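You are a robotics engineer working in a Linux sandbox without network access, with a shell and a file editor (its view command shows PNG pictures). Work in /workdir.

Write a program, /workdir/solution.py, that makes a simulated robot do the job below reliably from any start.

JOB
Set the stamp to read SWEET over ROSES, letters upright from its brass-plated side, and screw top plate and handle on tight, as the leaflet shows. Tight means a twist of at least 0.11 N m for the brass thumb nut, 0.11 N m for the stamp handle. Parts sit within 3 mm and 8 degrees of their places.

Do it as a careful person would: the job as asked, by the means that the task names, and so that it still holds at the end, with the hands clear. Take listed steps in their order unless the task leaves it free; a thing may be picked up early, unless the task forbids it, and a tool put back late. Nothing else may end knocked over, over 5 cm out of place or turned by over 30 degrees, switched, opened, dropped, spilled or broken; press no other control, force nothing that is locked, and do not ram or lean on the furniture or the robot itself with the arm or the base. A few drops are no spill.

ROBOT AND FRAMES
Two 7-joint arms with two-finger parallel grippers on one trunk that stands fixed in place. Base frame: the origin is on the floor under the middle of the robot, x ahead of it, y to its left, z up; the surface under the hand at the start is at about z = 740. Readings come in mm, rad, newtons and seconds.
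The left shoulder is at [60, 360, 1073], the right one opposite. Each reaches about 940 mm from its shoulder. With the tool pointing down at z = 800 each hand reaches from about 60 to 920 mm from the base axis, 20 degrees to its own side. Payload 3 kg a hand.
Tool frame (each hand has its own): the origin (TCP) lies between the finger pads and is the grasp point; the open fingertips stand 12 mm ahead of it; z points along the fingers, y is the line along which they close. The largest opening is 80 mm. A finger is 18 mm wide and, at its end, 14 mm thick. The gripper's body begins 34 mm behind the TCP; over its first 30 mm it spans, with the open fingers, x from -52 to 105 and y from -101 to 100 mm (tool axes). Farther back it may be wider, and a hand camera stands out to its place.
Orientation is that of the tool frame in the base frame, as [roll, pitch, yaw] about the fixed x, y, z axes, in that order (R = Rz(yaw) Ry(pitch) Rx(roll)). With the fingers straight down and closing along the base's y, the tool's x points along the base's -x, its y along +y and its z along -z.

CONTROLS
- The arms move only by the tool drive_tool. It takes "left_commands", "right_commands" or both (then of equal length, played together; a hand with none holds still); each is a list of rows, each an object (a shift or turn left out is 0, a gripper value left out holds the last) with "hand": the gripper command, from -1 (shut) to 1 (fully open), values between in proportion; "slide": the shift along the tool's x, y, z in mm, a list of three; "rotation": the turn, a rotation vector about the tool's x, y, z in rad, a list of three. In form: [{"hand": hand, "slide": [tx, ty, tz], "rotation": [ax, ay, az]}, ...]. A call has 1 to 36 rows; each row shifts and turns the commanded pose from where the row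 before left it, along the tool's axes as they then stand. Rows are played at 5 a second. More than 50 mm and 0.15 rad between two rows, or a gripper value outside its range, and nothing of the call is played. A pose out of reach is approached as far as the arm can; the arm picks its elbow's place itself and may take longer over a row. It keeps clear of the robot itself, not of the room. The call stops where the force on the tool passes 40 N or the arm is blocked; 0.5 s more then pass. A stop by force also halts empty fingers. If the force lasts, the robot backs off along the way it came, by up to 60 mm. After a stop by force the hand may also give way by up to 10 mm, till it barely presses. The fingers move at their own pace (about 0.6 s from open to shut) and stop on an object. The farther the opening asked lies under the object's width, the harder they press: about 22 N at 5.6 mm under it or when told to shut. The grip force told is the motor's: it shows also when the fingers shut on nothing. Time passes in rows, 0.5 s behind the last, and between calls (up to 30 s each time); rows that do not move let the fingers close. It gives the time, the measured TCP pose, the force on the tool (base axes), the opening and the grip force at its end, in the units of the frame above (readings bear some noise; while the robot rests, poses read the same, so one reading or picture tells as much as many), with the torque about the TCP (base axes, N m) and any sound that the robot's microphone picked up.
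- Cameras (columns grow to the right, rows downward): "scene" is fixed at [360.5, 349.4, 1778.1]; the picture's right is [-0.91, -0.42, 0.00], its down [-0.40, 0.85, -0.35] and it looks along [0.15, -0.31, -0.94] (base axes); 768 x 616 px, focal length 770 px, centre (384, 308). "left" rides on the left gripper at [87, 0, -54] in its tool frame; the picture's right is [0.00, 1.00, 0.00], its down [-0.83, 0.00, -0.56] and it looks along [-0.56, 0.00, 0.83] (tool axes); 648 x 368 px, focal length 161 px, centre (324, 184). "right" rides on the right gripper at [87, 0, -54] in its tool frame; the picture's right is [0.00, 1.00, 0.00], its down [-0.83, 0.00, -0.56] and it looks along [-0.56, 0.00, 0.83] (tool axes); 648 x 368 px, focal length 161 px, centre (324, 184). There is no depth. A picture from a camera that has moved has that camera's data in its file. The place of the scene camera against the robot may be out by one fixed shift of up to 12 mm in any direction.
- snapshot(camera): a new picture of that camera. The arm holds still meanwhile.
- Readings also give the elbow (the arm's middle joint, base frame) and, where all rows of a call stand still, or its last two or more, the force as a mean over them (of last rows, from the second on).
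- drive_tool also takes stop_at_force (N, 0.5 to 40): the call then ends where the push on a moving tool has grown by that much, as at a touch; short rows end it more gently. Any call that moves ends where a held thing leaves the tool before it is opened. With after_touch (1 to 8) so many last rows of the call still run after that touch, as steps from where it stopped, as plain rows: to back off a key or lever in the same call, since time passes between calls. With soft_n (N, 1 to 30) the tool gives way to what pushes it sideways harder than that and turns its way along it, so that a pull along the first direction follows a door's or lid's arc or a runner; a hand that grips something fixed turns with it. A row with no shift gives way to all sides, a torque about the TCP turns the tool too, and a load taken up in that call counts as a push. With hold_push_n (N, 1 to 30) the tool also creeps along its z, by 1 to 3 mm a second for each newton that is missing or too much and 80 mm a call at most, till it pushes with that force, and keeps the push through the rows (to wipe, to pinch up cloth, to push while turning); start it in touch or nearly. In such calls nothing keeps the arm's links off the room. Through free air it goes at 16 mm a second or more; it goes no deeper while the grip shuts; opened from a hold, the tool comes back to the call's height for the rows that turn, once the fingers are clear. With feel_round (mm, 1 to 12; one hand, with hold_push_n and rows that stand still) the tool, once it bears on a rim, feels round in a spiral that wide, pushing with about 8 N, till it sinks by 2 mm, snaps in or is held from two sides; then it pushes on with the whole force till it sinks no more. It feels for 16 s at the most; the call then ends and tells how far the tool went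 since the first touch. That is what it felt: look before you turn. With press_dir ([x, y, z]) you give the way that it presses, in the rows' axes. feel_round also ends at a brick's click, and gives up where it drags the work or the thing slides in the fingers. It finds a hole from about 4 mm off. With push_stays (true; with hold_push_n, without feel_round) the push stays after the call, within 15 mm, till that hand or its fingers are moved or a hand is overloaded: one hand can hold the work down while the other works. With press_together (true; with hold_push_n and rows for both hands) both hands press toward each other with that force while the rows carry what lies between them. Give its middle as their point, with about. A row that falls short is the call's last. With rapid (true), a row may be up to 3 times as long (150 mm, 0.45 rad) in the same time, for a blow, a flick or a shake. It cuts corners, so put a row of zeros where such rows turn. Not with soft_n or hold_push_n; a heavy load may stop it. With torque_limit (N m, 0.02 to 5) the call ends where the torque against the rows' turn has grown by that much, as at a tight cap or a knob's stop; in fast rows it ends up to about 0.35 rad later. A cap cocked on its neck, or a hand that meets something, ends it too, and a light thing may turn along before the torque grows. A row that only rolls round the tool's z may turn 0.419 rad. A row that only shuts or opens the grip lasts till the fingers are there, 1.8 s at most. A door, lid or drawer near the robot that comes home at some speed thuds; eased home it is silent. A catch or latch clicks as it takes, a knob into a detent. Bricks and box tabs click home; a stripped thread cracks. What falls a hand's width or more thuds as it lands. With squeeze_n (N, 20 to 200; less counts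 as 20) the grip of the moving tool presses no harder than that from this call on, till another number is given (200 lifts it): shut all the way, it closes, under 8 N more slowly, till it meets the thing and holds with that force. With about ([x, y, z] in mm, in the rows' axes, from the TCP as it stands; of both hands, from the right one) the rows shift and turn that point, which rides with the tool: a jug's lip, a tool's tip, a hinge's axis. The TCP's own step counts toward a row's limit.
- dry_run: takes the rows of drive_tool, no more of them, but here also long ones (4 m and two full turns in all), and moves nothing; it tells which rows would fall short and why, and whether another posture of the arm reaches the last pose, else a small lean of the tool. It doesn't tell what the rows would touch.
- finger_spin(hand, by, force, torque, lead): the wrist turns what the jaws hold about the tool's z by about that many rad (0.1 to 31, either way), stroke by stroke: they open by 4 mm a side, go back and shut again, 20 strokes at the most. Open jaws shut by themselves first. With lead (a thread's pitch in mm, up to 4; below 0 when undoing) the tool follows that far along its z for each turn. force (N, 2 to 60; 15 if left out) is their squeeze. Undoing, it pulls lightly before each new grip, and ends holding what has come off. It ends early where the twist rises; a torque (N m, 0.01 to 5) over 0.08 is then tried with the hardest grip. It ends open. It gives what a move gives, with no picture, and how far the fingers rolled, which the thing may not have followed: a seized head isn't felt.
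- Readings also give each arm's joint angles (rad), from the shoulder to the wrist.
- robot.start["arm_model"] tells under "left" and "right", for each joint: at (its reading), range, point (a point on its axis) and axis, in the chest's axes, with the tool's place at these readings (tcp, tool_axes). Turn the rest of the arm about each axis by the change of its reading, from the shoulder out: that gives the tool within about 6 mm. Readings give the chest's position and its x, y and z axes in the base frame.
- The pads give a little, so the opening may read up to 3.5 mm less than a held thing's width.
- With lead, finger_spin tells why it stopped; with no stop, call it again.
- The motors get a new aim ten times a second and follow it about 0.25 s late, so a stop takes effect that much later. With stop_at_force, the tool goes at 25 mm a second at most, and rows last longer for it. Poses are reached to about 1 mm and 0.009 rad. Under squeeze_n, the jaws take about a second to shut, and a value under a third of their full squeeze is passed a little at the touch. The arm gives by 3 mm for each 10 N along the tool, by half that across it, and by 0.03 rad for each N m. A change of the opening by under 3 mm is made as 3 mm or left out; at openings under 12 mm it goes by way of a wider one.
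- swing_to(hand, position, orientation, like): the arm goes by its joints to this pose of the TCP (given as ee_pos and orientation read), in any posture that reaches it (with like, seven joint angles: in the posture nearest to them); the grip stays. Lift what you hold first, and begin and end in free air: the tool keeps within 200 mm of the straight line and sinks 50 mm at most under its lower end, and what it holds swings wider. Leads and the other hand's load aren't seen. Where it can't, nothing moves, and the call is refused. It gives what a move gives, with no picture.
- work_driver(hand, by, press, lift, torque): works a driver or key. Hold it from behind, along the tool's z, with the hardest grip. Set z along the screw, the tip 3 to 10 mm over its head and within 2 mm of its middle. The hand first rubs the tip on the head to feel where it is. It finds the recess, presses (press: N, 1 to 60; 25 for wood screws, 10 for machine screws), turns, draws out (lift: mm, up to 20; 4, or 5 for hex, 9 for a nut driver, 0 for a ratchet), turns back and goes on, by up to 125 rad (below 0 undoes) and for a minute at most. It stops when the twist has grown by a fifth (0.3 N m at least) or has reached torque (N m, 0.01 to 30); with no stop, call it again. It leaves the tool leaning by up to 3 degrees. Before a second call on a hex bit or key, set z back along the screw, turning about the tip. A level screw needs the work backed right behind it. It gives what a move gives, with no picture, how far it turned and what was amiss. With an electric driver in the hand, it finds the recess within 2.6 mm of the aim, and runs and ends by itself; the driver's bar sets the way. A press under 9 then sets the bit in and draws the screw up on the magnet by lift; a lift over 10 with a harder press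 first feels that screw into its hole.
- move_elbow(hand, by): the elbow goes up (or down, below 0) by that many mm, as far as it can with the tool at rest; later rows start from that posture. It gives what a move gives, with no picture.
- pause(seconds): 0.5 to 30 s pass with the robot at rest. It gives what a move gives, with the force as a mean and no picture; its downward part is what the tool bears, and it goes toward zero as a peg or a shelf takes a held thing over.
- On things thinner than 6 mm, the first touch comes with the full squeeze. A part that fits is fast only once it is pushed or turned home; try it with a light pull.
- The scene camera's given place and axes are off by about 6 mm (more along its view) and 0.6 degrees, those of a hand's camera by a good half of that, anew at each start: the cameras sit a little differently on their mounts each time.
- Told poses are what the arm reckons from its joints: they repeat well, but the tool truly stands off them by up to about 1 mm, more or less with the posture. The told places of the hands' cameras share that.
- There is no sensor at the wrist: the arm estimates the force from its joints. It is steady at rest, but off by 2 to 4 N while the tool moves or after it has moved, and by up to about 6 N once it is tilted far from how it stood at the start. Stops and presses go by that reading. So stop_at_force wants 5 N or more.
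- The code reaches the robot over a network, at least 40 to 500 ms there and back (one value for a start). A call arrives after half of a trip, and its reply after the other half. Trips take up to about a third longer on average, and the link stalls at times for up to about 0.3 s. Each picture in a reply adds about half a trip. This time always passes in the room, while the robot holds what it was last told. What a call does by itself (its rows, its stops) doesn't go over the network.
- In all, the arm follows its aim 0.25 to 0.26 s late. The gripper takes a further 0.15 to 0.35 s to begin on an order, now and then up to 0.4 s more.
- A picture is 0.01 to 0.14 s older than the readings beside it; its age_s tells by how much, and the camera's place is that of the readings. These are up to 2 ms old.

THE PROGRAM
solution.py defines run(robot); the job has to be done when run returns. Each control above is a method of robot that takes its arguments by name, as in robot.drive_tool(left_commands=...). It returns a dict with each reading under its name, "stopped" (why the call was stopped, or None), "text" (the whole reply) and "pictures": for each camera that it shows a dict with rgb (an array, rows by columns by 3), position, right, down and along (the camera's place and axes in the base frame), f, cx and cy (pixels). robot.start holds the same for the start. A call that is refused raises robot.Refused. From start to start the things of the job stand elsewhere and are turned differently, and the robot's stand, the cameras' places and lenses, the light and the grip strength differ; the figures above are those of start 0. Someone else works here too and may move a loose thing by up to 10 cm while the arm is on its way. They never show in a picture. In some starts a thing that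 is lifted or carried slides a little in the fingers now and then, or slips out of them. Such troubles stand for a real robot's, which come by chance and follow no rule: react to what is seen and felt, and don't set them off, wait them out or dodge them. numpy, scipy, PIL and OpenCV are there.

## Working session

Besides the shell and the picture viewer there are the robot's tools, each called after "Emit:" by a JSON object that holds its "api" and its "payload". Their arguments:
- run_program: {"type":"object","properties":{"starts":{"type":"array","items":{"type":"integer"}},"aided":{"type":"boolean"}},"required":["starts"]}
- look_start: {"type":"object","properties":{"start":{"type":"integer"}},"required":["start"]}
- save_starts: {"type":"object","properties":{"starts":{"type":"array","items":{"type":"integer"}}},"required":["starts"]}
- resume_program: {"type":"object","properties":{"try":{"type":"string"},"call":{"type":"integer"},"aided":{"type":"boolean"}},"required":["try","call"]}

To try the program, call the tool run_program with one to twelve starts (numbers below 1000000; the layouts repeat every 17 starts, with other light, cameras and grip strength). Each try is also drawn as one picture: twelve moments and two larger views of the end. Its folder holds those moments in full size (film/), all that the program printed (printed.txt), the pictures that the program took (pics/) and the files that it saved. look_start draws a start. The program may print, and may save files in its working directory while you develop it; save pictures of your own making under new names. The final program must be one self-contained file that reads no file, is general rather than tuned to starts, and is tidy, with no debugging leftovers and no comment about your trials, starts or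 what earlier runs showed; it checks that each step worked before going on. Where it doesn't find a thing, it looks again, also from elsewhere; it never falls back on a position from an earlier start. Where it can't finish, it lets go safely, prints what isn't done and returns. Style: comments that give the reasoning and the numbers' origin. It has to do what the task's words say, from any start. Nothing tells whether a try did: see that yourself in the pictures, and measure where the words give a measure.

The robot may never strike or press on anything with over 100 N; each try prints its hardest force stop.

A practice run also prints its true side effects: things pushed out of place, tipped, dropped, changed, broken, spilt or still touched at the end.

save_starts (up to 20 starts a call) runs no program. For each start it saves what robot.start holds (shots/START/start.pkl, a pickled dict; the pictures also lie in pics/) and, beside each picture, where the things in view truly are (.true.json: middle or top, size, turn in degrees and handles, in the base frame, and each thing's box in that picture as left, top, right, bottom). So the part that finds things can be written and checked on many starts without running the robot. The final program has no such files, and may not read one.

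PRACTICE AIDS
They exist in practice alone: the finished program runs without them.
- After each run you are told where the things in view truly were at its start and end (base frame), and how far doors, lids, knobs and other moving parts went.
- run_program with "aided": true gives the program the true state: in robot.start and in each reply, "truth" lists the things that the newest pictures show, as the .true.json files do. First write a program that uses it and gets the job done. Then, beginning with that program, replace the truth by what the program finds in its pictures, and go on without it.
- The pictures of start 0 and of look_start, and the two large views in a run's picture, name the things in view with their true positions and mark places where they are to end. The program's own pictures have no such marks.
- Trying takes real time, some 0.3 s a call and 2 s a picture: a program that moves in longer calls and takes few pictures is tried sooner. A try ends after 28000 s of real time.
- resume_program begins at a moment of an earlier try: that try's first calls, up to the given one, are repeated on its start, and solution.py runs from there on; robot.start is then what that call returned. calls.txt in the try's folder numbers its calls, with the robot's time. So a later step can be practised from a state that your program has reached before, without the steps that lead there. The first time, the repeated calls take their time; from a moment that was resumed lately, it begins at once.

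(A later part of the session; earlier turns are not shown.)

View /workdir/runs/015_start4/film.png

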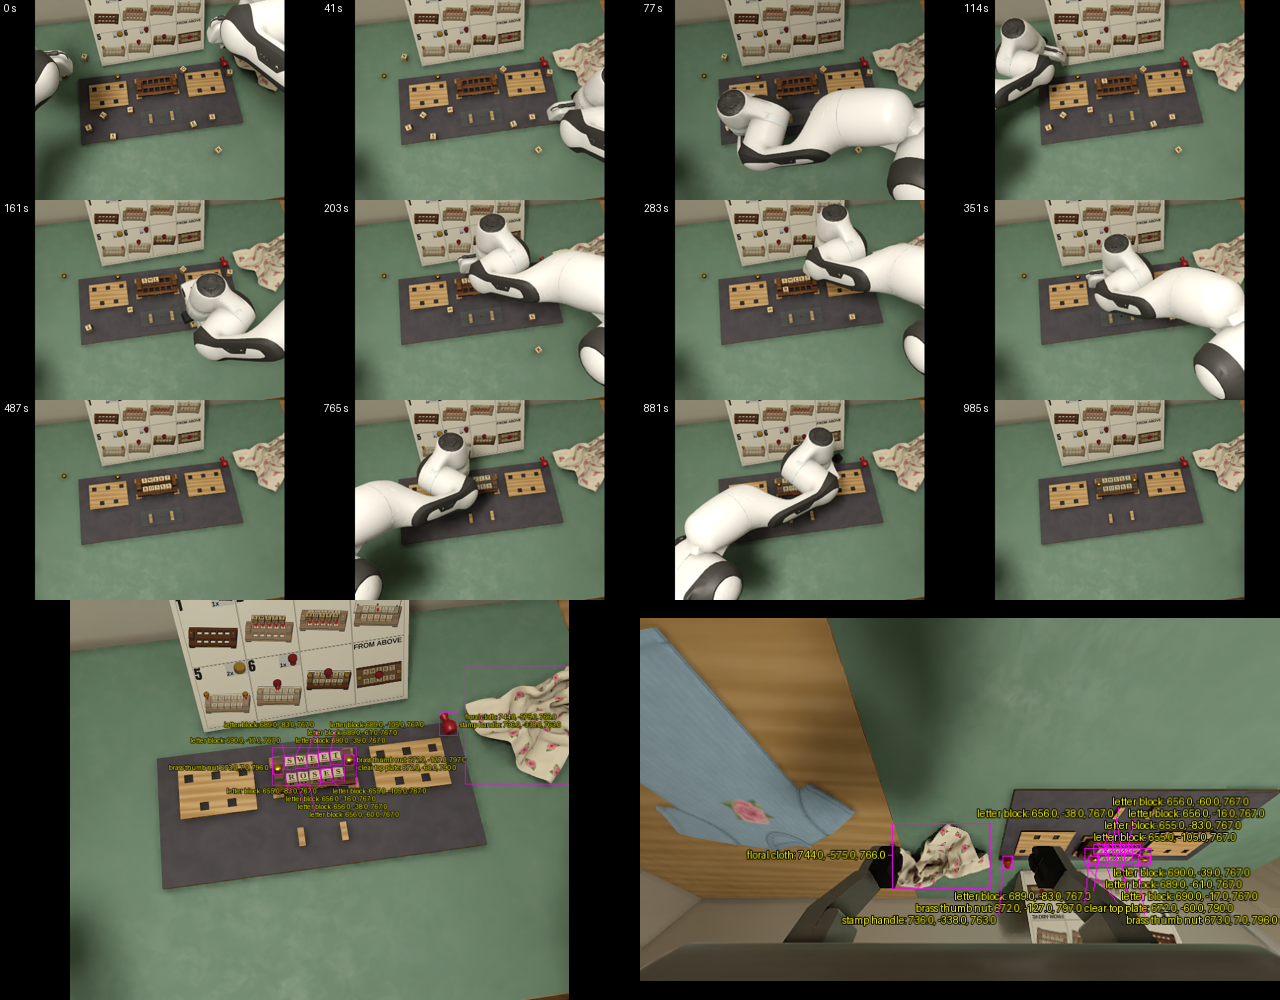

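```bash
cd /workdir && wc -l src/*.py dev/*.py && cat src/a_head.py src/b_geom.py src/c_view.py
```

```text
    44 src/a_head.py
   144 src/b_geom.py
   222 src/c_view.py
   462 src/d_parts.py
   147 src/e_arm.py
   227 src/f_plan.py
   357 src/g_job.py
    39 dev/base0.py
    53 dev/base1.py
    26 dev/e1.py
    21 dev/e2.py
    28 dev/e3.py
    36 dev/e4.py
    42 dev/e5.py
    10 dev/e6.py
    72 dev/fit0.py
    44 dev/geo.py
    84 dev/hooks.py
    17 dev/lay.py
    65 dev/lib.py
    31 dev/m1.py
    20 dev/m2.py
    14 dev/mont.py
     5 dev/sub.py
    13 dev/t1.py
    26 dev/t2.py
    49 dev/t3.py
     9 dev/t4.py
    20 dev/t5.py
    43 dev/t6.py
    13 dev/t7.py
     4 dev/v.py
    25 dev/x_dry.py
    60 dev/x_survey.py
  2472 total
"""Set the title stamp to SWEET over ROSES and screw its plate and handle on.

Plan
  1. Find the project board and calibrate both hand cameras on its racks.
  2. Survey the table for the loose parts.
  3. Follow the leaflet: far row, near row, top plate, thumb nuts, handle.

Each part is looked at again right before it is gripped, measured in the fingers and
checked in its place. A part that lies on its side is first stood up, and one that
cannot go to its place in one grip is first set down nearer. After any mishap the part
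is searched for anew and the step is repeated.

Units are mm, rad, N and N m. A pose is a 4 x 4 matrix.
"""
from dataclasses import dataclass
from functools import lru_cache
from itertools import product

import cv2
import numpy as np
from scipy import ndimage, optimize
from scipy.spatial.transform import Rotation

# --------------------------------------------------------------------------------------
# Dimensions, measured in calibrated hand-camera pictures. The kit's frame lies on the
# table under the holder's middle; x points away from the brass plate, y to the left.
# --------------------------------------------------------------------------------------
TABLE_Z = 740.0                     # from the task; refined by the calibration
BOARD_TOP, RACK_TOP, REST_TOP = 9.0, 16.0, 17.0
DECK_TOP = 27.0                     # the holder's face with the pockets
POST_TOP = 43.0                     # its two posts, level with the seated letters
STUD_TOP, STUD_Y, STUD_RADIUS = 56.0, 67.0, 2.5
POCKET, POCKET_PITCH, ROW_X = 16.0, 22.0, 17.0
RACK_HOLE = 16.5
RACK_HOLES = [(x, side * 187.0 + y) for side in (1, -1)
              for x, y in ((20, -52), (20, 0), (20, 52), (-40, -26), (-40, 26))]
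REST_X = -125.0                     # middle of the two rests that carry the plate

HEAD, STEM, RUBBER = 19.0, 15.0, 13.0           # widths of a letter block's three steps
BLOCK_HEIGHT, HEAD_FOOT, STEM_FOOT = 32.0, 16.0, 3.0
PLATE_WIDTH, PLATE_LENGTH, PLATE_THICK, PLATE_STUD = 58.0, 152.0, 6.0, 8.0

WORDS = ("SWEET", "ROSES")          # far row, near row


class Mishap(Exception):
    """A step went wrong in a way that a fresh attempt may mend."""


# --------------------------------------------------------------------------------------
# Geometry
# --------------------------------------------------------------------------------------
def rot(axis, angle):
    return Rotation.from_euler(axis, angle).as_matrix()


def make_pose(origin=(0, 0, 0), axes=np.eye(3)):
    pose = np.eye(4)
    pose[:3, :3], pose[:3, 3] = axes, origin
    return pose


def flat_pose(x, y, z, yaw):
    return make_pose((x, y, z), rot("z", yaw))


def small_pose(six):
    """The pose of a shift (first three numbers) and a rotation vector (last three)."""
    return make_pose(six[:3], Rotation.from_rotvec(six[3:]).as_matrix())


def carry(pose, points):
    return np.asarray(points, float) @ pose[:3, :3].T + pose[:3, 3]


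def yaw_of(pose):
    return float(np.arctan2(pose[1, 0], pose[0, 0]))


def wrap(angle):
    return (angle + np.pi) % (2 * np.pi) - np.pi


def unit(v):
    return v / np.maximum(np.linalg.norm(v, axis=-1, keepdims=True), 1e-9)


inv = np.linalg.inv
UP = np.array([0.0, 0.0, 1.0])


@dataclass
class Box:
    """A cuboid, by its least and greatest corner in the frame of a pose."""
    low: tuple
    high: tuple
    pose: np.ndarray = None

    def __post_init__(self):
        self.low, self.high = np.array(self.low, float), np.array(self.high, float)
        self.pose = np.eye(4) if self.pose is None else self.pose

    def moved(self, pose):
        return Box(self.low, self.high, pose @ self.pose)

    def corners(self):
        return carry(self.pose, list(product(*zip(self.low, self.high))))

    def distance(self, points):
        """Distance of each point from the surface, below zero inside."""
        local = carry(inv(self.pose), points)
        out = np.maximum(self.low - local, local - self.high)
        return np.linalg.norm(np.maximum(out, 0), axis=-1) + np.minimum(out.max(-1), 0)

    def crossing(self, starts, ends, grow=0.0):
        """The share of each line's length at which it enters; infinite if it misses."""
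        back = inv(self.pose)
        start = carry(back, starts)
        way = carry(back, ends) - start
        way[np.abs(way) < 1e-9] = 1e-9
        a, b = (self.low - grow - start) / way, (self.high + grow - start) / way
        enter, leave = np.minimum(a, b).max(-1), np.maximum(a, b).min(-1)
        return np.where((enter < leave) & (leave > 0), enter, np.inf)

    def surface(self, spacing):
        """Points all over its faces."""
        ticks = [np.linspace(a, b, int(np.ceil((b - a) / spacing)) + 1)
                 for a, b in zip(self.low, self.high)]
        grid = np.stack(np.meshgrid(*ticks), -1).reshape(-1, 3)
        return carry(self.pose, grid[((grid == self.low) | (grid == self.high)).any(1)])


def slab(x, y, size_x, size_y, bottom, top):
    return Box((x - size_x / 2, y - size_y / 2, bottom), (x + size_x / 2, y + size_y / 2, top))


BOARD = slab(-55, 0, 260, 600, 0, BOARD_TOP)
RACKS = [slab(-10, side * 187, 100, 144, 0, RACK_TOP) for side in (1, -1)]
RESTS = [slab(REST_X, side * 33, 36, 10, 0, REST_TOP) for side in (1, -1)]
CRADLE = slab(0, 0, 86, 166, 0, RACK_TOP)       # the corner stops round the holder
DECK = slab(0, 0, 72, 152, BOARD_TOP, DECK_TOP)
POSTS = [slab(0, side * STUD_Y, 32, 16, DECK_TOP, POST_TOP) for side in (1, -1)]
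STUDS = [slab(0, side * STUD_Y, 5, 5, POST_TOP, STUD_TOP) for side in (1, -1)]
POCKETS = [(x, (2 - k) * POCKET_PITCH) for x in (ROW_X, -ROW_X) for k in range(5)]
BLOCK = [slab(0, 0, HEAD, HEAD, HEAD_FOOT, BLOCK_HEIGHT),
         slab(0, 0, STEM, STEM, STEM_FOOT, HEAD_FOOT),
         slab(0, 0, RUBBER, RUBBER, 0, STEM_FOOT)]


def hand_boxes(opening):
    """The gripper in its tool frame: the task's figures, refined from pictures of it."""
    boxes = [Box((-21, -102, -70), (21, 102, -34)),             # body
             Box((-32, -102, -125), (32, 102, -70)),
             Box((-52, -18, -90), (-28, 18, -40)),              # the box on its back
             Box((-18, -15, -24), (18, 15, 0), make_pose((83, 0, -52), rot("y", -0.6))),
             Box((20, -8, -104), (90, 8, -72)),                 # camera, above, and its stalk
             Box((-60, -60, -280), (60, 60, -125))]             # wrist
    for side in (1, -1):
        for inner, outer, half, low, high in ((0, 14, 9, -8, 12), (3, 21, 10, -21, -8),
                                              (6, 28, 11, -34, -21)):
            a, b = sorted((side * (opening / 2 + inner), side * (opening / 2 + outer)))
            boxes.append(Box((-half, a, low), (half, b, high)))
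    return boxes


DOWN = np.diag([-1.0, 1.0, -1.0])


def tool_pose(position, yaw=0.0, lean=0.0):
    """Fingers down, closing along a level line. At yaw 0 the camera is on the robot's
    side. A lean above 0 turns the tool about the closing line and lifts the camera."""
    return make_pose(position, rot("z", yaw) @ DOWN @ rot("y", lean))


def tool_angles(tool):
    """Yaw and lean of a tool pose."""
    yaw = np.arctan2(-tool[0, 1], tool[1, 1])
    along = DOWN @ rot("z", -yaw) @ tool[:3, 2]
    return float(yaw), float(np.arctan2(along[0], along[2]))


def shifted(pose, shift):
    return make_pose(pose[:3, 3] + shift, pose[:3, :3])


def at_height(pose, z):
    return shifted(pose, UP * (z - pose[2, 3]))


# --------------------------------------------------------------------------------------
# Pictures and model fitting
# --------------------------------------------------------------------------------------
class View:
    """A hand camera's picture, with the tool's pose and opening when it was taken."""

    def __init__(self, picture, tool, opening, mount):
        self.rgb = picture["rgb"]
        u, _, vt = np.linalg.svd(np.array([picture[k] for k in ("right", "down", "along")]).T)
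        self.told = make_pose(picture["position"], u @ vt)
        self.focal = picture["f"]
        self.centre = np.array([picture["cx"], picture["cy"]]) - 0.5    # of pixel indices
        self.tool, self.opening = tool, opening
        self.set_mount(mount)
        self.free = self.outside([box.moved(tool) for box in hand_boxes(opening)], 3)

    def set_mount(self, mount):
        """Correct the told camera pose by how the camera really sits on its mount."""
        self.camera = self.told @ small_pose(mount)
        self.eye = self.camera[:3, 3]

    def lift(self, height):
        """Correct the height at which the picture was taken."""
        self.camera, self.tool = shifted(self.camera, height * UP), shifted(self.tool, height * UP)
        self.eye = self.camera[:3, 3]

    def depth(self, points):
        return (np.asarray(points) - self.eye) @ self.camera[:3, 2]

    def project(self, points):
        local = (np.asarray(points) - self.eye) @ self.camera[:3, :3]
        return local[..., :2] / np.maximum(local[..., 2:], 1e-3) * self.focal + self.centre

    def on_level(self, pixels, z):
        """Where the pixels' lines of sight meet the level plane at height z."""
        flat = (np.asarray(pixels, float) - self.centre) / self.focal
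        way = np.concatenate([flat, np.ones_like(flat[..., :1])], -1) @ self.camera[:3, :3].T
        return self.eye + way * (z - self.eye[2]) / way[..., 2:]

    def outside(self, boxes, margin):
        """A mask of the pixels that lie at least margin pixels off all these boxes."""
        covered = np.zeros(self.rgb.shape[:2], np.uint8)
        for box in boxes:
            points = box.corners()
            if self.depth(points).min() < 15:           # cut off what is behind the lens
                points = box.surface(12)
                points = points[self.depth(points) >= 15]
            if len(points):
                hull = cv2.convexHull(np.round(self.project(points)).astype(np.int32))
                cv2.fillConvexPoly(covered, hull, 1)
        return 1 - cv2.dilate(covered, np.ones((2 * margin + 1,) * 2, np.uint8))

    def sees(self, points, mask=None):
        """Whether each point falls in the picture and clear of the hand itself."""
        pixels = self.project(points)
        inside = ((pixels > 2) & (pixels < np.array(self.rgb.shape[1::-1]) - 3)).all(-1)
        mask = self.free if mask is None else mask
        return inside & (sample(mask, pixels, cv2.INTER_NEAREST) > 0)


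def sample(image, pixels, method=cv2.INTER_LINEAR):
    """The image's values at an array of pixel places of any shape."""
    flat = np.clip(pixels.reshape(-1, 2), -9999, 9999).astype(np.float32)
    count, width = len(flat), 1024                      # remap wants a bounded 2-D map
    grid = np.zeros(((count // width + 1) * width, 2), np.float32)
    grid[:count] = flat
    values = cv2.remap(image, grid.reshape(-1, width, 2), None, method,
                       borderMode=cv2.BORDER_REPLICATE)
    return values.reshape((-1,) + image.shape[2:])[:count].reshape(pixels.shape[:-1] + image.shape[2:])


def level_grid(centre, half_x, half_y, step):
    """Points on the level plane through centre; rows run along x, columns along y."""
    xs, ys = (np.arange(-int(half / step), int(half / step) + 1) * step for half in (half_x, half_y))
    return np.stack(np.meshgrid(xs, ys, [0.0], indexing="ij"), -1)[:, :, 0] + centre


def rim(x, y, z, size_x, size_y, bright_inside, spacing=3.0):
    """Edge samples round a level rectangle, as rows of point, tangent, way to the dark."""
    rows = []
    for axis, side in product((0, 1), (1, -1)):
        out, along = np.eye(3)[axis] * side, np.eye(3)[1 - axis]
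        reach, length = (size_x, size_y)[axis] / 2, (size_y, size_x)[axis] - 3.0
        for t in np.linspace(-length / 2, length / 2, int(length / spacing) + 1):
            rows.append([(x, y, z) + out * reach + along * t, along, out if bright_inside else -out])
    return np.array(rows)


def edge_frames(view, pose, edges):
    """Pixels of posed edge samples, and unit normals in the picture toward the dark side."""
    points = carry(pose, edges[:, 0])
    pixels = view.project(points)
    along, dark = (view.project(points + 0.1 * edges[:, k] @ pose[:3, :3].T) - pixels for k in (1, 2))
    normal = unit(along)[:, ::-1] * (1, -1)
    return pixels, normal * np.where((normal * dark).sum(1) < 0, -1, 1)[:, None]


def edge_slopes(image, pixels, normals, reach):
    """How steeply the image falls along each normal, in quarter pixels out to +-reach."""
    steps = np.arange(-reach - 1, reach + 1.1, 0.25)
    lines = pixels[:, None] + normals[:, None] * steps[:, None]
    beside = normals[:, None, ::-1] * (0.7, -0.7)
    profile = sum(sample(image, lines + k * beside) for k in (-1, 0, 1)) / 3
    slope = -4 * ndimage.gaussian_filter1d(profile, 2.0, axis=1, order=1)
    return steps[4:-4], slope[:, 4:-4]


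def find_edges(image, pixels, normals, reach, least):
    """The steepest fall near each pixel: its place, and whether there is a clear one."""
    steps, slope = edge_slopes(image, pixels, normals, reach)
    if slope.ndim == 3:                                 # colours: a change either way counts
        slope = np.linalg.norm(slope, axis=2)
    best = (slope * (1 - 0.3 * (steps / reach) ** 2)).argmax(1)
    inner, rows = np.clip(best, 1, len(steps) - 2), np.arange(len(pixels))
    before, peak, after = (slope[rows, inner + k] for k in (-1, 0, 1))
    between = np.clip(0.5 * (before - after) / np.minimum(before - 2 * peak + after, -1e-6), -2, 2)
    return pixels + normals * (steps[inner] + between / 4)[:, None], (best == inner) & (peak > least)


def fit_edges(place, spread, sights, reaches=(4, 2.5, 1.5)):
    """Fit parameters so that a model's edges fall on those in the pictures.

    place(x) gives the model's pose for the parameters x, which start at zero and have
    the prior deviations spread. sights(pose) lists, for each picture, the view, the
    image to search, the least slope that counts and the edge samples that it shows.
    Returns the parameters and the share of the samples that agree with them.
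    """
    spread = np.array(spread, float)
    x, share = np.zeros(len(spread)), 0.0
    for reach in reaches:
        found, total = [], 0
        for view, image, least, edges in sights(place(x)):
            if len(edges):
                pixels, normals = edge_frames(view, place(x), edges)
                spots, clear = find_edges(image, pixels, normals, reach, least)
                found.append((view, edges[clear, 0], spots[clear], normals[clear]))
                total += len(edges)
        if sum(len(points) for _, points, _, _ in found) < 8:
            return x, 0.0

        def misfit(x):
            pose = place(x)
            return np.concatenate([((view.project(carry(pose, points)) - spots) * normals).sum(1)
                                   for view, points, spots, normals in found])

        for _ in range(4):
            error = misfit(x)
            slopes = np.array([(misfit(x + step) - error) / step.sum()
                               for step in np.diag(spread * 1e-3)]).T
            # Cauchy weights. Neighbouring samples err together, so each counts as one of 1 px.
            weighted = slopes.T / (1 + (error / (0.25 * reach)) ** 2)
            x = x - np.linalg.solve(weighted @ slopes + np.diag(spread ** -2.0),
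                                    weighted @ error + x / spread ** 2)
        share = float((np.abs(misfit(x)) < 0.8).sum() / total)
    return x, share


RACK_EDGES = np.vstack([rim(-10, side * 187, RACK_TOP, 100, 144, True, 5) for side in (1, -1)]
                       + [rim(x, y, RACK_TOP, RACK_HOLE, RACK_HOLE, False) for x, y in RACK_HOLES])


def red_of(view):
    return view.rgb[..., 0].astype(np.float32)


def rack_sights(views, kit):
    """The racks' edges, pale on the dark board, where the pictures show them large enough."""
    points = carry(kit, RACK_EDGES[:, 0])
    for view in views:
        shown = view.sees(points) & (np.linalg.norm(points - view.eye, axis=1) < 480)
        yield view, red_of(view), 5.0, RACK_EDGES[shown]


def find_kit(views):
    """The kit's frame, by its two pale racks on the dark board; None if it isn't seen."""
    step = 5.0
    grid = level_grid((620, 0, TABLE_Z + RACK_TOP), 620, 760, step)
    total, weights = np.zeros((2,) + grid.shape[:2], np.float32)
    for view in views:
        colour = sample(view.rgb, view.project(grid)).astype(np.float32)
        weight = view.sees(grid) / np.linalg.norm(grid - view.eye, axis=-1) ** 4
        total += weight * np.clip(colour[..., 0] - colour[..., 2], 0, 110)
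        weights += weight
    warmth = total / np.maximum(weights, 1e-20)
    patch, matches = level_grid((0, 0, 5), 350, 350, step), []
    for yaw in np.radians(np.arange(-180, 180, 3)):
        local = patch @ rot("z", yaw)
        board = BOARD.distance(local) < 0
        racks = np.any([rack.distance(local) < 0 for rack in RACKS], 0)
        pattern = np.where(board, racks + 0.5 * (DECK.distance(local + 10 * UP) < 0), 0)
        pattern = np.where(board, pattern - pattern[board].mean(), 0).astype(np.float32)
        sums = [cv2.filter2D(image, -1, kernel.astype(np.float32), borderType=cv2.BORDER_CONSTANT)
                for image, kernel in ((warmth, pattern), (warmth, board), (warmth ** 2, board))]
        variance = np.maximum(sums[2] - sums[1] ** 2 / board.sum(), 25.0 * board.sum())
        score = sums[0] / np.sqrt(variance * (pattern ** 2).sum())
        x, y, _ = grid[np.unravel_index(score.argmax(), score.shape)]
        matches.append((score.max(), yaw, flat_pose(x, y, TABLE_Z, yaw)))
    # The outline is nearly the same after half a turn; the racks' holes decide.
    _, best_yaw, _ = max(matches, key=lambda m: m[0])
    fits = []
    for turn in (0, np.pi):
        guess = max((m for m in matches if abs(wrap(m[1] - best_yaw - turn)) < 0.2), key=lambda m: m[0])[2]
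        x, share = fit_edges(lambda x: guess @ flat_pose(*x), (15, 15, 4, 0.05),
                             lambda kit: rack_sights(views, kit), (6, 5, 4, 3, 2))
        fits.append((share, guess @ flat_pose(*x)))
    share, kit = max(fits, key=lambda fit: fit[0])
    return kit if share > 0.3 else None


def calibrate(views, kit, height_spread):
    """Fit one camera's mount and the kit's frame to views of the racks from many sides."""
    def place(x):
        for view in views:
            view.set_mount(x[4:])
        return kit @ flat_pose(*x[:4])

    # The mount's deviations are the task's: about 3 mm and 0.3 degrees.
    x, share = fit_edges(place, (8, 8, height_spread, 0.03, 4, 4, 4, 0.007, 0.007, 0.007),
                         lambda pose: rack_sights(views, pose), (8, 6, 4, 3, 2, 1.5))
    return x[4:], place(x), share
```

```bash
cd /workdir && cat src/d_parts.py
```

```text
# --------------------------------------------------------------------------------------
# The loose parts. A part's frame lies at the middle of its foot, with z along its axis;
# a block's x is the reading direction, the plate's x its width.
# --------------------------------------------------------------------------------------
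WOOD, BRASS, RED = range(3)


def lathe(*profile):
    """Points on a convex turned body, from (height, radius) pairs."""
    angles = np.linspace(0, 2 * np.pi, 20, endpoint=False)
    return np.array([(r * np.cos(a), r * np.sin(a), z) for z, r in profile for a in angles])


@dataclass
class Kind:
    name: str
    pieces: list            # convex pieces, each as (points, colour)
    boxes: list             # for keeping clear of it
    height: float
    width: float            # where the fingers take it
    waist: float            # the height of that place
    grip_depth: float       # how far the fingertips reach down from its top when it stands
    rests: list             # how it can lie on a level surface: (tilt, height of its middle)


LETTER = Kind("block", [(box.corners(), colour) for box, colour in zip(BLOCK, (WOOD, WOOD, RED))],
              BLOCK, BLOCK_HEIGHT, HEAD, 23.0, 7.5, [(0, 16), (np.pi / 2, 9.5), (np.pi, 16)])
NUT = Kind("thumb nut", [(lathe((0, 8.7), (10.5, 8.7), (14, 3)), BRASS)],
           [slab(0, 0, 17, 17, 0, 14)], 14.0, 18.0, 6.0, 11.8, [(0, 7), (np.pi / 2, 9)])
HANDLE = Kind("handle", [(lathe((0, 9), (3, 9), (9, 6)), RED),
                         (lathe((9, 6), (14, 7), (24, 14), (35, 14), (42, 5)), RED)],
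              [slab(0, 0, 17, 17, 0, 18), slab(0, 0, 26, 26, 18, 42)], 42.0, 28.0, 29.5, 21.0,
              [(0, 21), (np.pi / 2, 14), (1.38, 13)])
PLATE = Kind("top plate", [(lathe((PLATE_THICK, STUD_RADIUS), (14, STUD_RADIUS)), BRASS)],
             [slab(0, 0, PLATE_WIDTH, PLATE_LENGTH, 0, PLATE_THICK), slab(0, 0, 5, 5, 0, 14)],
             14.0, PLATE_WIDTH, 3.0, 17.0, [(0, 7)])


@dataclass
class Part:
    kind: Kind
    pose: np.ndarray
    score: float = 0.0
    letter: str = None

    @property
    def middle(self):
        return carry(self.pose, UP * self.kind.height / 2)

    @property
    def tilt(self):
        return np.arccos(np.clip(self.pose[2, 2], -1, 1))

    def boxes(self):
        return [box.moved(self.pose) for box in self.kind.boxes]


def resting(kind, middle, yaw, tilt):
    """A part's pose, its axis tipped toward the yaw's direction."""
    return make_pose(middle, rot("z", yaw) @ rot("y", tilt)) @ make_pose(-UP * kind.height / 2)


def lowest_point(kind, pose):
    points = kind.boxes[0].corners() if kind is PLATE else np.vstack([points for points, _ in kind.pieces])
    return carry(pose, points)[:, 2].min()


def level_shifts(reach, step):
    return level_grid((0, 0, 0), reach, reach, step).reshape(-1, 3)


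def nearest_views(views, point, count):
    """The views that show a point largest."""
    around = point + np.array([(x, y, 0) for x, y in product((-9, 9), repeat=2)])
    showing = [view for view in views if view.sees(around).all()]
    return sorted(showing, key=lambda view: np.linalg.norm(view.eye - point))[:count]


# ---- Outlines, by colour ---------------------------------------------------------------
def hues(view):
    logs = np.log(cv2.GaussianBlur(view.rgb.astype(np.float32), (0, 0), 0.6) + 8)
    return logs[..., 0] - logs[..., 1], logs[..., 1] - logs[..., 2]


def weigh_colours(view, fixtures, leaflet):
    """Give a view the evidence for wood, brass and red at each pixel, from -1 to 1.

    Ratios of the colours hardly change in the hand's shadow. "Warmth" is the mix of them
    in which the green mat and the grey board are alike; every part lies 0.2 or more above
    them. Before the wooden fixtures only the brass's and the red's own hues tell.
    """
    redness, yellowness = hues(view)
    warmth = 0.62 * redness + 0.78 * yellowness
    ground = cv2.resize(warmth, None, fx=0.125, fy=0.125, interpolation=cv2.INTER_AREA)
    ground = cv2.morphologyEx(ground, cv2.MORPH_OPEN, np.ones((9, 9), np.uint8))
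    warmth = warmth - cv2.resize(cv2.blur(ground, (3, 3)), warmth.shape[::-1])
    halfway = np.clip(0.45 * cv2.dilate(warmth, np.ones((5, 5), np.uint8)), 0.14, 0.33)   # up a blurred edge
    warm, red, deep_red, brass = (np.clip(x / 0.1, -1, 1) for x in
                                  (warmth - halfway, redness - 0.52, redness - 0.72, yellowness - 0.8))
    before_ground = [np.minimum(warm, np.minimum(-red, 0.6 - 0.4 * brass)),
                     np.minimum(warm, np.minimum(-deep_red, 0.55 + 0.45 * brass)),
                     np.minimum(warm, 0.3 + 0.7 * red)]
    before_fixtures = [np.minimum(0, -deep_red), np.minimum(brass, -red), deep_red]
    plain = view.outside(fixtures, 2)[..., None] > 0
    view.evidence = np.where(plain, np.dstack(before_ground), np.dstack(before_fixtures))
    view.evidence[..., BRASS] = ndimage.grey_closing(view.evidence[..., BRASS], 7)     # its gleam
    view.evidence *= (view.free * view.outside(leaflet, 2))[..., None]     # it pictures the parts


def draw(view, kind, pose, fine=4):
    """How much of each pixel each colour covers, in a window; and the window's corner."""
    pieces = [(carry(pose, points), colour) for points, colour in kind.pieces]
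    pieces.sort(key=lambda piece: -np.linalg.norm(piece[0].mean(0) - view.eye))
    outlines = [np.clip(view.project(points), -100, 750) for points, _ in pieces]
    corner = np.floor(np.vstack(outlines).min(0)).astype(int) - 1
    size = np.ceil(np.vstack(outlines).max(0)).astype(int) - corner + 2
    canvas = np.zeros((size[1] * fine, size[0] * fine, 3), np.uint8)
    for outline, (_, colour) in zip(outlines, pieces):
        hull = cv2.convexHull(np.round(((outline - corner + 0.5) * fine - 0.5) * 16).astype(np.int32))
        cv2.fillConvexPoly(canvas, hull, (255 * np.eye(3)[colour]).tolist(), shift=4)
    weights = np.float32([1, 1, 3 if kind is LETTER else 1])        # the rubber tells the ends apart
    return cv2.resize(canvas, size, interpolation=cv2.INTER_AREA) * weights / 255, corner


def window(image, corner, size):
    """A cut-out of the image, with zeros beyond its border."""
    return cv2.warpAffine(image, np.c_[np.eye(2), -corner], size, flags=cv2.INTER_NEAREST)


def match_outline(views, kind, poses, shifts):
    """The pose and shift at which a part's outline covers the most evidence.

    Returns the part, whose score is the mean evidence in its outline, and the sum of it.
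    """
    best, colours = (None, -np.inf), {colour for _, colour in kind.pieces}
    for pose in poses:
        middle, total, area = carry(pose, UP * kind.height / 2), 0.0, 0.0
        for view in views:
            cover, corner = draw(view, kind, pose)
            moves = view.project(middle + shifts) - view.project(middle)
            reach = int(min(np.abs(moves).max(), 80)) + 3
            patch = window(view.evidence, corner - reach, np.array(cover.shape[1::-1]) + 2 * reach)
            sums = sum(cv2.matchTemplate(patch[..., c], cover[..., c], cv2.TM_CCORR) for c in colours)
            total += sample(sums, moves + reach, cv2.INTER_CUBIC)
            area += cover.sum()
        if total.max() > best[1]:
            best = (Part(kind, shifted(pose, shifts[total.argmax()]), total.max() / area), total.max())
    return best


def refine_outline(views, part, reach=4.0):
    """The same part with its place, and its turn about the upright, fitted more finely."""
    round_about = part.kind is not LETTER and part.tilt < 0.1
    for turns in ((-0.24, -0.12, 0, 0.12, 0.24), (-0.08, -0.04, 0, 0.04, 0.08)):
        pivot = make_pose(part.middle)
        poses = [pivot @ flat_pose(0, 0, 0, turn) @ inv(pivot) @ part.pose
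                 for turn in ((0,) if round_about else turns)]
        part, total = match_outline(views, part.kind, poses, level_shifts(reach, reach / 8))
        reach = 1.5
    return part, total


def explain(views, part):
    """Take a found part's pixels out of the evidence, so that they count for no other."""
    for view in views:
        if view.depth(part.middle) > 40:
            cover, corner = draw(view, part.kind, part.pose, 1)
            mask = window(cover.max(2), -corner, view.rgb.shape[1::-1])
            view.evidence[cv2.dilate(mask, np.ones((5, 5), np.uint8)) > 0] = 0


# ---- Letters ---------------------------------------------------------------------------
# The ink on the blocks' top faces, in cells of 1 mm: x from -7 to 7, y from 6 down to -4.
GLYPHS = """
     .....     |....        ...|   ........    |   +++++++++.  |  .......      |     .....     |
    .+. .+.    |.+#+    .   .#.|   .##+...+.   |  .+..+#+..+.  |  .+#+..++.    |   .++...++.   |
    ++   ..    | .#+   .#.  .+ |    ##.   ..   |   .  .#+  ..  |   +#+   ##    |   +#.   .#+   |
    +#.        |  ##.  +#+  +. |    ##.        |      +#+      |   +#+   ##.   |  .##     +#.  |
    .##+.      |  +#. .###  +  |    ##. .+     |      +#+      |   +#+  .#+    |  .#+     +#+  |
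     .####.    |  .#+ +.+#. +  |    ##++++     |      +#+      |   +#+..+#.    |  +#+     +#+  |
       .+#+    |   ##.+ .#++.  |    ##.  .     |      +#+      |   +#+.+#+     |  .#+     +#+  |
    .    +#    |   +##+  ###   |    ##.        |      +#+      |   +#+ .#+     |  .##     +#.  |
    +    ++    |   .##   +#+   |    ##.    +   |      +#+      |   +#+  .#+    |   +#.   .#+   |
    ++...+.    |    #+   .#.   |   .##+...++   |     .+##.     |   +#+   +#.   |    ++. .++.   |
    ......     |    ..    +.   |   .........   |     .....     |  .....   ...  |     .....     |
"""
FACE_STEP, FACE_HALF = 0.5, 9.0
LEGIBLE = 0.68          # real faces correlate by 0.72 or more, other things by 0.65 at most


def face_pattern(index):
    """A top face's brightness on the grid of level_grid."""
    ink = np.array([[" .+#".index(c) / 3 for c in row.split("|")[index]]
                    for row in GLYPHS.strip("\n").split("\n")])
    x, y, _ = np.moveaxis(level_grid((0, 0, 0), FACE_HALF, FACE_HALF, FACE_STEP), -1, 0)
    face = 1 - 0.9 * ndimage.map_coordinates(ink, [6 - y, x + 7], order=1, mode="grid-constant")
    face[(np.abs(x) < 6.8) & (np.abs(y + 7.1) < 0.7)] = 0.25        # the red underline
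    return ndimage.gaussian_filter(face, 1.0).astype(np.float32)


FACES = {letter: face_pattern(index) for index, letter in enumerate("SWETRO")}


def evenly_lit(patch):
    """Divide by the brightness between the strokes: the hand's shadow often lies on a face."""
    paper = cv2.morphologyEx(cv2.GaussianBlur(patch, (0, 0), 1), cv2.MORPH_CLOSE, np.ones((9, 9), np.uint8))
    return patch / np.maximum(paper, 8)


def match_face(views, poses, reach, letters=tuple(FACES)):
    """The block whose top face correlates best with the pictures, shifted by up to reach.

    The red channel is left out, as the underline doesn't show in it.
    """
    grid = level_grid((0, 0, BLOCK_HEIGHT), FACE_HALF + reach, FACE_HALF + reach, FACE_STEP)
    images = [view.rgb[..., 1:].mean(2, np.float32) for view in views]
    best = None
    for pose in poses:
        patches = [evenly_lit(sample(image, view.project(carry(pose, grid)))) for view, image in zip(views, images)]
        for letter in letters:
            score = np.mean([cv2.matchTemplate(patch, FACES[letter], cv2.TM_CCOEFF_NORMED)
                             for patch in patches], 0)
            if best is None or score.max() > best[0]:
                best = (score.max(), score, pose, letter)
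    _, score, pose, letter = best
    fine = cv2.resize(score, None, fx=5, fy=5, interpolation=cv2.INTER_CUBIC)
    peak = np.array(np.unravel_index(fine.argmax(), fine.shape)) - (len(fine) - 1) / 2
    return Part(LETTER, pose @ flat_pose(*(peak * FACE_STEP / 5), 0, 0), float(fine.max()), letter)


def turned(pose, turns):
    return [pose @ flat_pose(0, 0, 0, turn) for turn in turns]


def read_block(views, pose, reach, turns):
    """An upright block near a pose, with its letter."""
    part = match_face(views, turned(pose, turns), reach)
    return match_face(views, turned(part.pose, np.linspace(-0.12, 0.12, 9)), 1.5)


# ---- Searching -------------------------------------------------------------------------
def top_of(boxes, points):
    """The height of the highest of the upright boxes over or under each point."""
    return np.max([((points >= box.low) & (points <= box.high))[..., :2].all(-1) * box.high[2]
                   for box in boxes], 0)


def support_levels(kit, point):
    """The heights of the surfaces that a part near this point may rest on."""
    return kit[2, 3] + np.unique(top_of([BOARD] + RACKS, carry(inv(kit), point + level_shifts(12, 12))))


def promising_spots(views, grid):
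    """The grid's points at which the pictures agree on something of a part's colours."""
    total, weights = np.zeros((2,) + grid.shape[:-1], np.float32)
    for view in views:
        weight = view.sees(grid) * (200 / np.linalg.norm(grid - view.eye, axis=-1)) ** 3
        total += weight * sample(view.evidence.max(2), view.project(grid))
        weights += weight
    return total / (weights + 0.15)


def identify(views, kit, spot):
    """The part that best explains the pictures near a spot, or None."""
    near = nearest_views(views, spot, 5)
    if len(near) < 2:
        return None
    shifts, options = level_shifts(14, 1.4), []
    for kind in (LETTER, NUT, HANDLE):
        colour = kind.pieces[0][1]
        if np.mean([sample(view.evidence[..., colour], view.project(spot + shifts)) > 0.5 for view in near]) < 0.02:
            continue
        for (tilt, height), level in product(kind.rests, support_levels(kit, spot)):
            span = 2 * np.pi if np.sin(tilt) > 0.1 else np.pi / 2 if kind is LETTER else 0.1
            poses = [resting(kind, (*spot[:2], level + height), yaw, tilt) for yaw in np.arange(0, span, 0.4)]
            part, total = match_outline(near[:3], kind, poses, shifts)
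            options.append((total, part))
            if kind is LETTER and tilt == 0 and part.score > 0.1:
                block = read_block(near[:3], part.pose, 5, np.arange(0, 6.28, np.pi / 12))
                if block.score > LEGIBLE:
                    return block
    options = [refine_outline(near, part) for _, part in sorted(options, key=lambda option: -option[0])[:3]]
    # A nut's outline is much the same on its side, where it seldom comes to rest.
    part, _ = max(options, key=lambda o: o[1] * (0.8 if o[0].kind is NUT and o[0].tilt > 1 else 1), default=(None, 0))
    return part if part and part.score > 0.33 else None


def find_parts(views, kit, centre, half_x, half_y):
    """The blocks, nuts and handle in an area of the kit's frame."""
    local = level_grid((*centre[:2], 1), half_x, half_y, 3.0)
    local[..., 2] = 8 + top_of([BOARD] + RACKS, local)
    grid, parts = carry(kit, local), []
    promise = ndimage.gaussian_filter(promising_spots(views, grid), 1.5)
    while promise.max() > 0.05:
        spot = grid[np.unravel_index(promise.argmax(), promise.shape)]
        promise[np.linalg.norm((grid - spot)[..., :2], axis=-1) < 15] = -1
        part = identify(views, kit, spot)
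        if part:
            parts.append(part)
            explain(views, part)
            promise[np.min([box.distance(grid) for box in part.boxes()], 0) < 10] = -1
    return parts


# ---- The clear plate -------------------------------------------------------------------
PLATE_EDGES = rim(0, 0, PLATE_THICK, PLATE_WIDTH, PLATE_LENGTH, True)


def colour_logs(view):
    return np.log(cv2.GaussianBlur(view.rgb.astype(np.float32), (0, 0), 0.8) + 8)


def plate_sights(views, pose):
    """Its edges are faint, and paler or darker by the light: any change of colour counts."""
    for view in views:
        yield view, colour_logs(view), 0.012, PLATE_EDGES[view.sees(carry(pose, PLATE_EDGES[:, 0]))]


def laid_down(kit, pose):
    """The plate's pose at this place and turn, come to rest on whatever fixtures are there."""
    flat = flat_pose(*pose[:2, 3], kit[2, 3], yaw_of(pose))
    under = level_grid((0, 0, 1), PLATE_WIDTH / 2, PLATE_LENGTH / 2, 1.9).reshape(-1, 3)
    floor = top_of([BOARD, CRADLE] + RACKS + RESTS, carry(inv(kit) @ flat, under))
    # Its middle sinks as low as it can while no point is under the floor.
    slope_x, slope_y, z = optimize.linprog((0, 0, 1), -under, -floor, bounds=(None, None)).x
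    return flat @ small_pose([0, 0, z, np.arctan(slope_y), -np.arctan(slope_x), 0])


def fit_plate(views, kit, pose):
    """The plate lying near a pose; its score is the share of its edges that show."""
    for reaches in ((5, 4, 3), (3, 2, 1.5)):
        pose = laid_down(kit, pose)
        x, share = fit_edges(lambda x: pose @ flat_pose(x[0], x[1], 0, x[2]), (3, 3, 0.06),
                             lambda p: plate_sights(views, p), reaches)
        pose = pose @ flat_pose(x[0], x[1], 0, x[2])
    return Part(PLATE, laid_down(kit, pose), share)


def outline_contrast(views, images, pose):
    """The mean colour step across the plate's sides, each taken as a whole."""
    steps = [0.0]
    for (view, image), out in product(zip(views, images), np.unique(PLATE_EDGES[:, 2], axis=0)):
        side = PLATE_EDGES[(PLATE_EDGES[:, 2] == out).all(1), 0]
        side = side[view.sees(carry(pose, side))]
        if len(side) > 8:
            inner, outer = (sample(image, view.project(carry(pose, side + k * out))) for k in (-3, 3))
            steps.append(min(np.linalg.norm(np.median(inner - outer, 0)), 0.1))
    return np.mean(steps)


def find_plate(views, kit, centre, half_x, half_y):
    """The plate in an area of the kit's frame, by its stud amid its outline; or None."""
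    local = np.array([level_grid((*centre[:2], z), half_x, half_y, 2.0) for z in (10, 15, 19, 23, 27)])
    grids = carry(kit, local)
    promise = np.where(CRADLE.distance(local * (1, 1, 0)) > 15, promising_spots(views, grids), -1)
    found = []
    for _ in range(6):
        spot = grids[np.unravel_index(promise.argmax(), promise.shape)]
        promise[np.linalg.norm((grids - spot)[..., :2], axis=-1) < 12] = -1
        near = nearest_views(views, spot, 5)
        if len(near) >= 2:
            heights = [flat_pose(*(spot + UP * (z - 10)), 0) for z in range(-6, 7, 2)]
            stud = match_outline(near, PLATE, heights, level_shifts(4, 0.5))[0]
            images = [colour_logs(view) for view in near]
            guess = max(turned(stud.pose, np.radians(np.arange(0, 180, 3))),
                        key=lambda pose: outline_contrast(near, images, pose))
            plate = fit_plate(near, kit, guess)
            if np.linalg.norm(plate.middle - stud.middle) < 5 and plate.score > 0.45:
                found.append(plate)
    return max(found, key=lambda plate: plate.score, default=None)


# ---- A close look ----------------------------------------------------------------------
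POCKET_EDGES = np.vstack([rim(x, y, DECK_TOP, POCKET, POCKET, False) for x, y in POCKETS])


def unhidden(view, pose, edges, screens):
    points = carry(pose, edges[:, 0])
    hidden = np.any([box.crossing(view.eye, points, 1.5) < 1 for box in screens], 0)
    return edges[view.sees(points) & ~hidden]


def sight_kit(view, kit, screens):
    """The kit's frame from the racks in one picture, or None if they don't show.

    The camera looks aslant, so a millimetre of error in its told height would shift all
    that it sees by as much. That height is put right here.
    """
    x, share = fit_edges(lambda x: kit @ flat_pose(*x), (4, 4, 1.5, 0.015),
                         lambda pose: [(view, red_of(view), 5.0, unhidden(view, pose, RACK_EDGES, screens))],
                         (7, 4, 2.5, 1.5))
    if share < 0.4:
        return None
    view.lift(-x[2])
    return kit @ flat_pose(x[0], x[1], 0, x[3])


def sight_holder(view, guess, screens):
    """The holder's frame from its open pockets: it has a millimetre of play on the board."""
    x, _ = fit_edges(lambda x: guess @ flat_pose(x[0], x[1], 0, x[2]), (0.5, 0.5, 0.004),
                     lambda pose: [(view, red_of(view), 2.0, unhidden(view, pose, POCKET_EDGES, screens))],
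                     (2.5, 1.5))
    return guess @ flat_pose(x[0], x[1], 0, x[2])


def recognise(view, kit, part):
    """The part as one close picture shows it, or None if it is no longer near its place."""
    if part.kind is PLATE:
        plate = fit_plate([view], kit, part.pose)
        return plate if plate.score > 0.6 else None
    if part.kind is LETTER:
        foot = flat_pose(*part.middle[:2], lowest_point(LETTER, part.pose), 0)
        block = read_block([view], foot, 8, np.radians(np.arange(0, 360, 15)))
        if block.score > LEGIBLE or part.tilt < 0.1:
            return block if block.score > LEGIBLE else None
    found, _ = refine_outline([view], part, 8)
    return found if found.score > 0.4 else None


# ---- The surroundings ------------------------------------------------------------------
LEAFLET_WIDTH, LEAFLET_HEIGHT, LEAFLET_LEAN = 420.0, 310.0, 0.46        # on its card stand


def find_surroundings(views, kit):
    """The leaflet, as a list of boxes, and points on whatever else lies on the mat.

    A place on the table is taken if it looks green in none of the pictures.
    """
    step = 4.0
    local = level_grid((0, 0, 0), 420, 640, step)
    grid, board = carry(kit, local), carry(kit, level_grid((-55, 0, BOARD_TOP), 120, 290, 10))
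    seen, green = np.zeros((2,) + grid.shape[:2])
    for view in views:
        redness = hues(view)[0]
        grey = np.percentile(sample(redness, view.project(board[view.sees(board)])), 30)
        shown = view.sees(grid) & (np.linalg.norm(grid - view.eye, axis=-1) < 450)
        seen += shown
        green += shown & (sample(redness, view.project(grid)) < grey - 0.14)
    known = (seen > 1) & (BOARD.distance(local + UP) > 6)
    taken = known & (green <= 0.2 * seen)
    patch, matches = level_grid((0, 0, 0), 260, 260, step), []
    foot = Box((0, -LEAFLET_WIDTH / 2, -99), (100, LEAFLET_WIDTH / 2, 99))
    for yaw in np.radians(np.arange(-30, 30.1, 1.0)):
        turned_patch = patch @ rot("z", yaw)
        gap = foot.distance(turned_patch)
        pattern = np.where(np.abs(gap) < 14, -np.sign(gap), 0) * (turned_patch[..., 0] < 80)
        score = cv2.filter2D(known * (2.0 * taken - 1), -1, pattern / np.abs(pattern).sum())
        score[local[..., 0] < BOARD.high[0]] = 0
        x, y, _ = local[np.unravel_index(score.argmax(), score.shape)]
        matches.append((score.max(), kit @ flat_pose(x, y, 0, yaw)))
    score, pose = max(matches, key=lambda match: match[0])
    half = LEAFLET_WIDTH / 2
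    leaflet = [Box((-4, -half, 0), (150, half, LEAFLET_HEIGHT), pose @ make_pose(axes=rot("y", LEAFLET_LEAN))),
               Box((0, -half, 0), (220, half, 2), pose)] if score > 0.5 else []
    if leaflet:
        taken &= Box((-8, -half - 8, -1), (400, half + 8, 1), pose).distance(grid) > 0
    # What is left and wider than any part, such as a cloth, is taken for a heap.
    taken = ndimage.binary_dilation(ndimage.distance_transform_edt(taken) * step > 24, iterations=10, mask=taken)
    heights = np.minimum(10 + 1.0 * step * ndimage.distance_transform_edt(taken), 55)
    return leaflet, (grid + heights[..., None] * UP)[taken]
```

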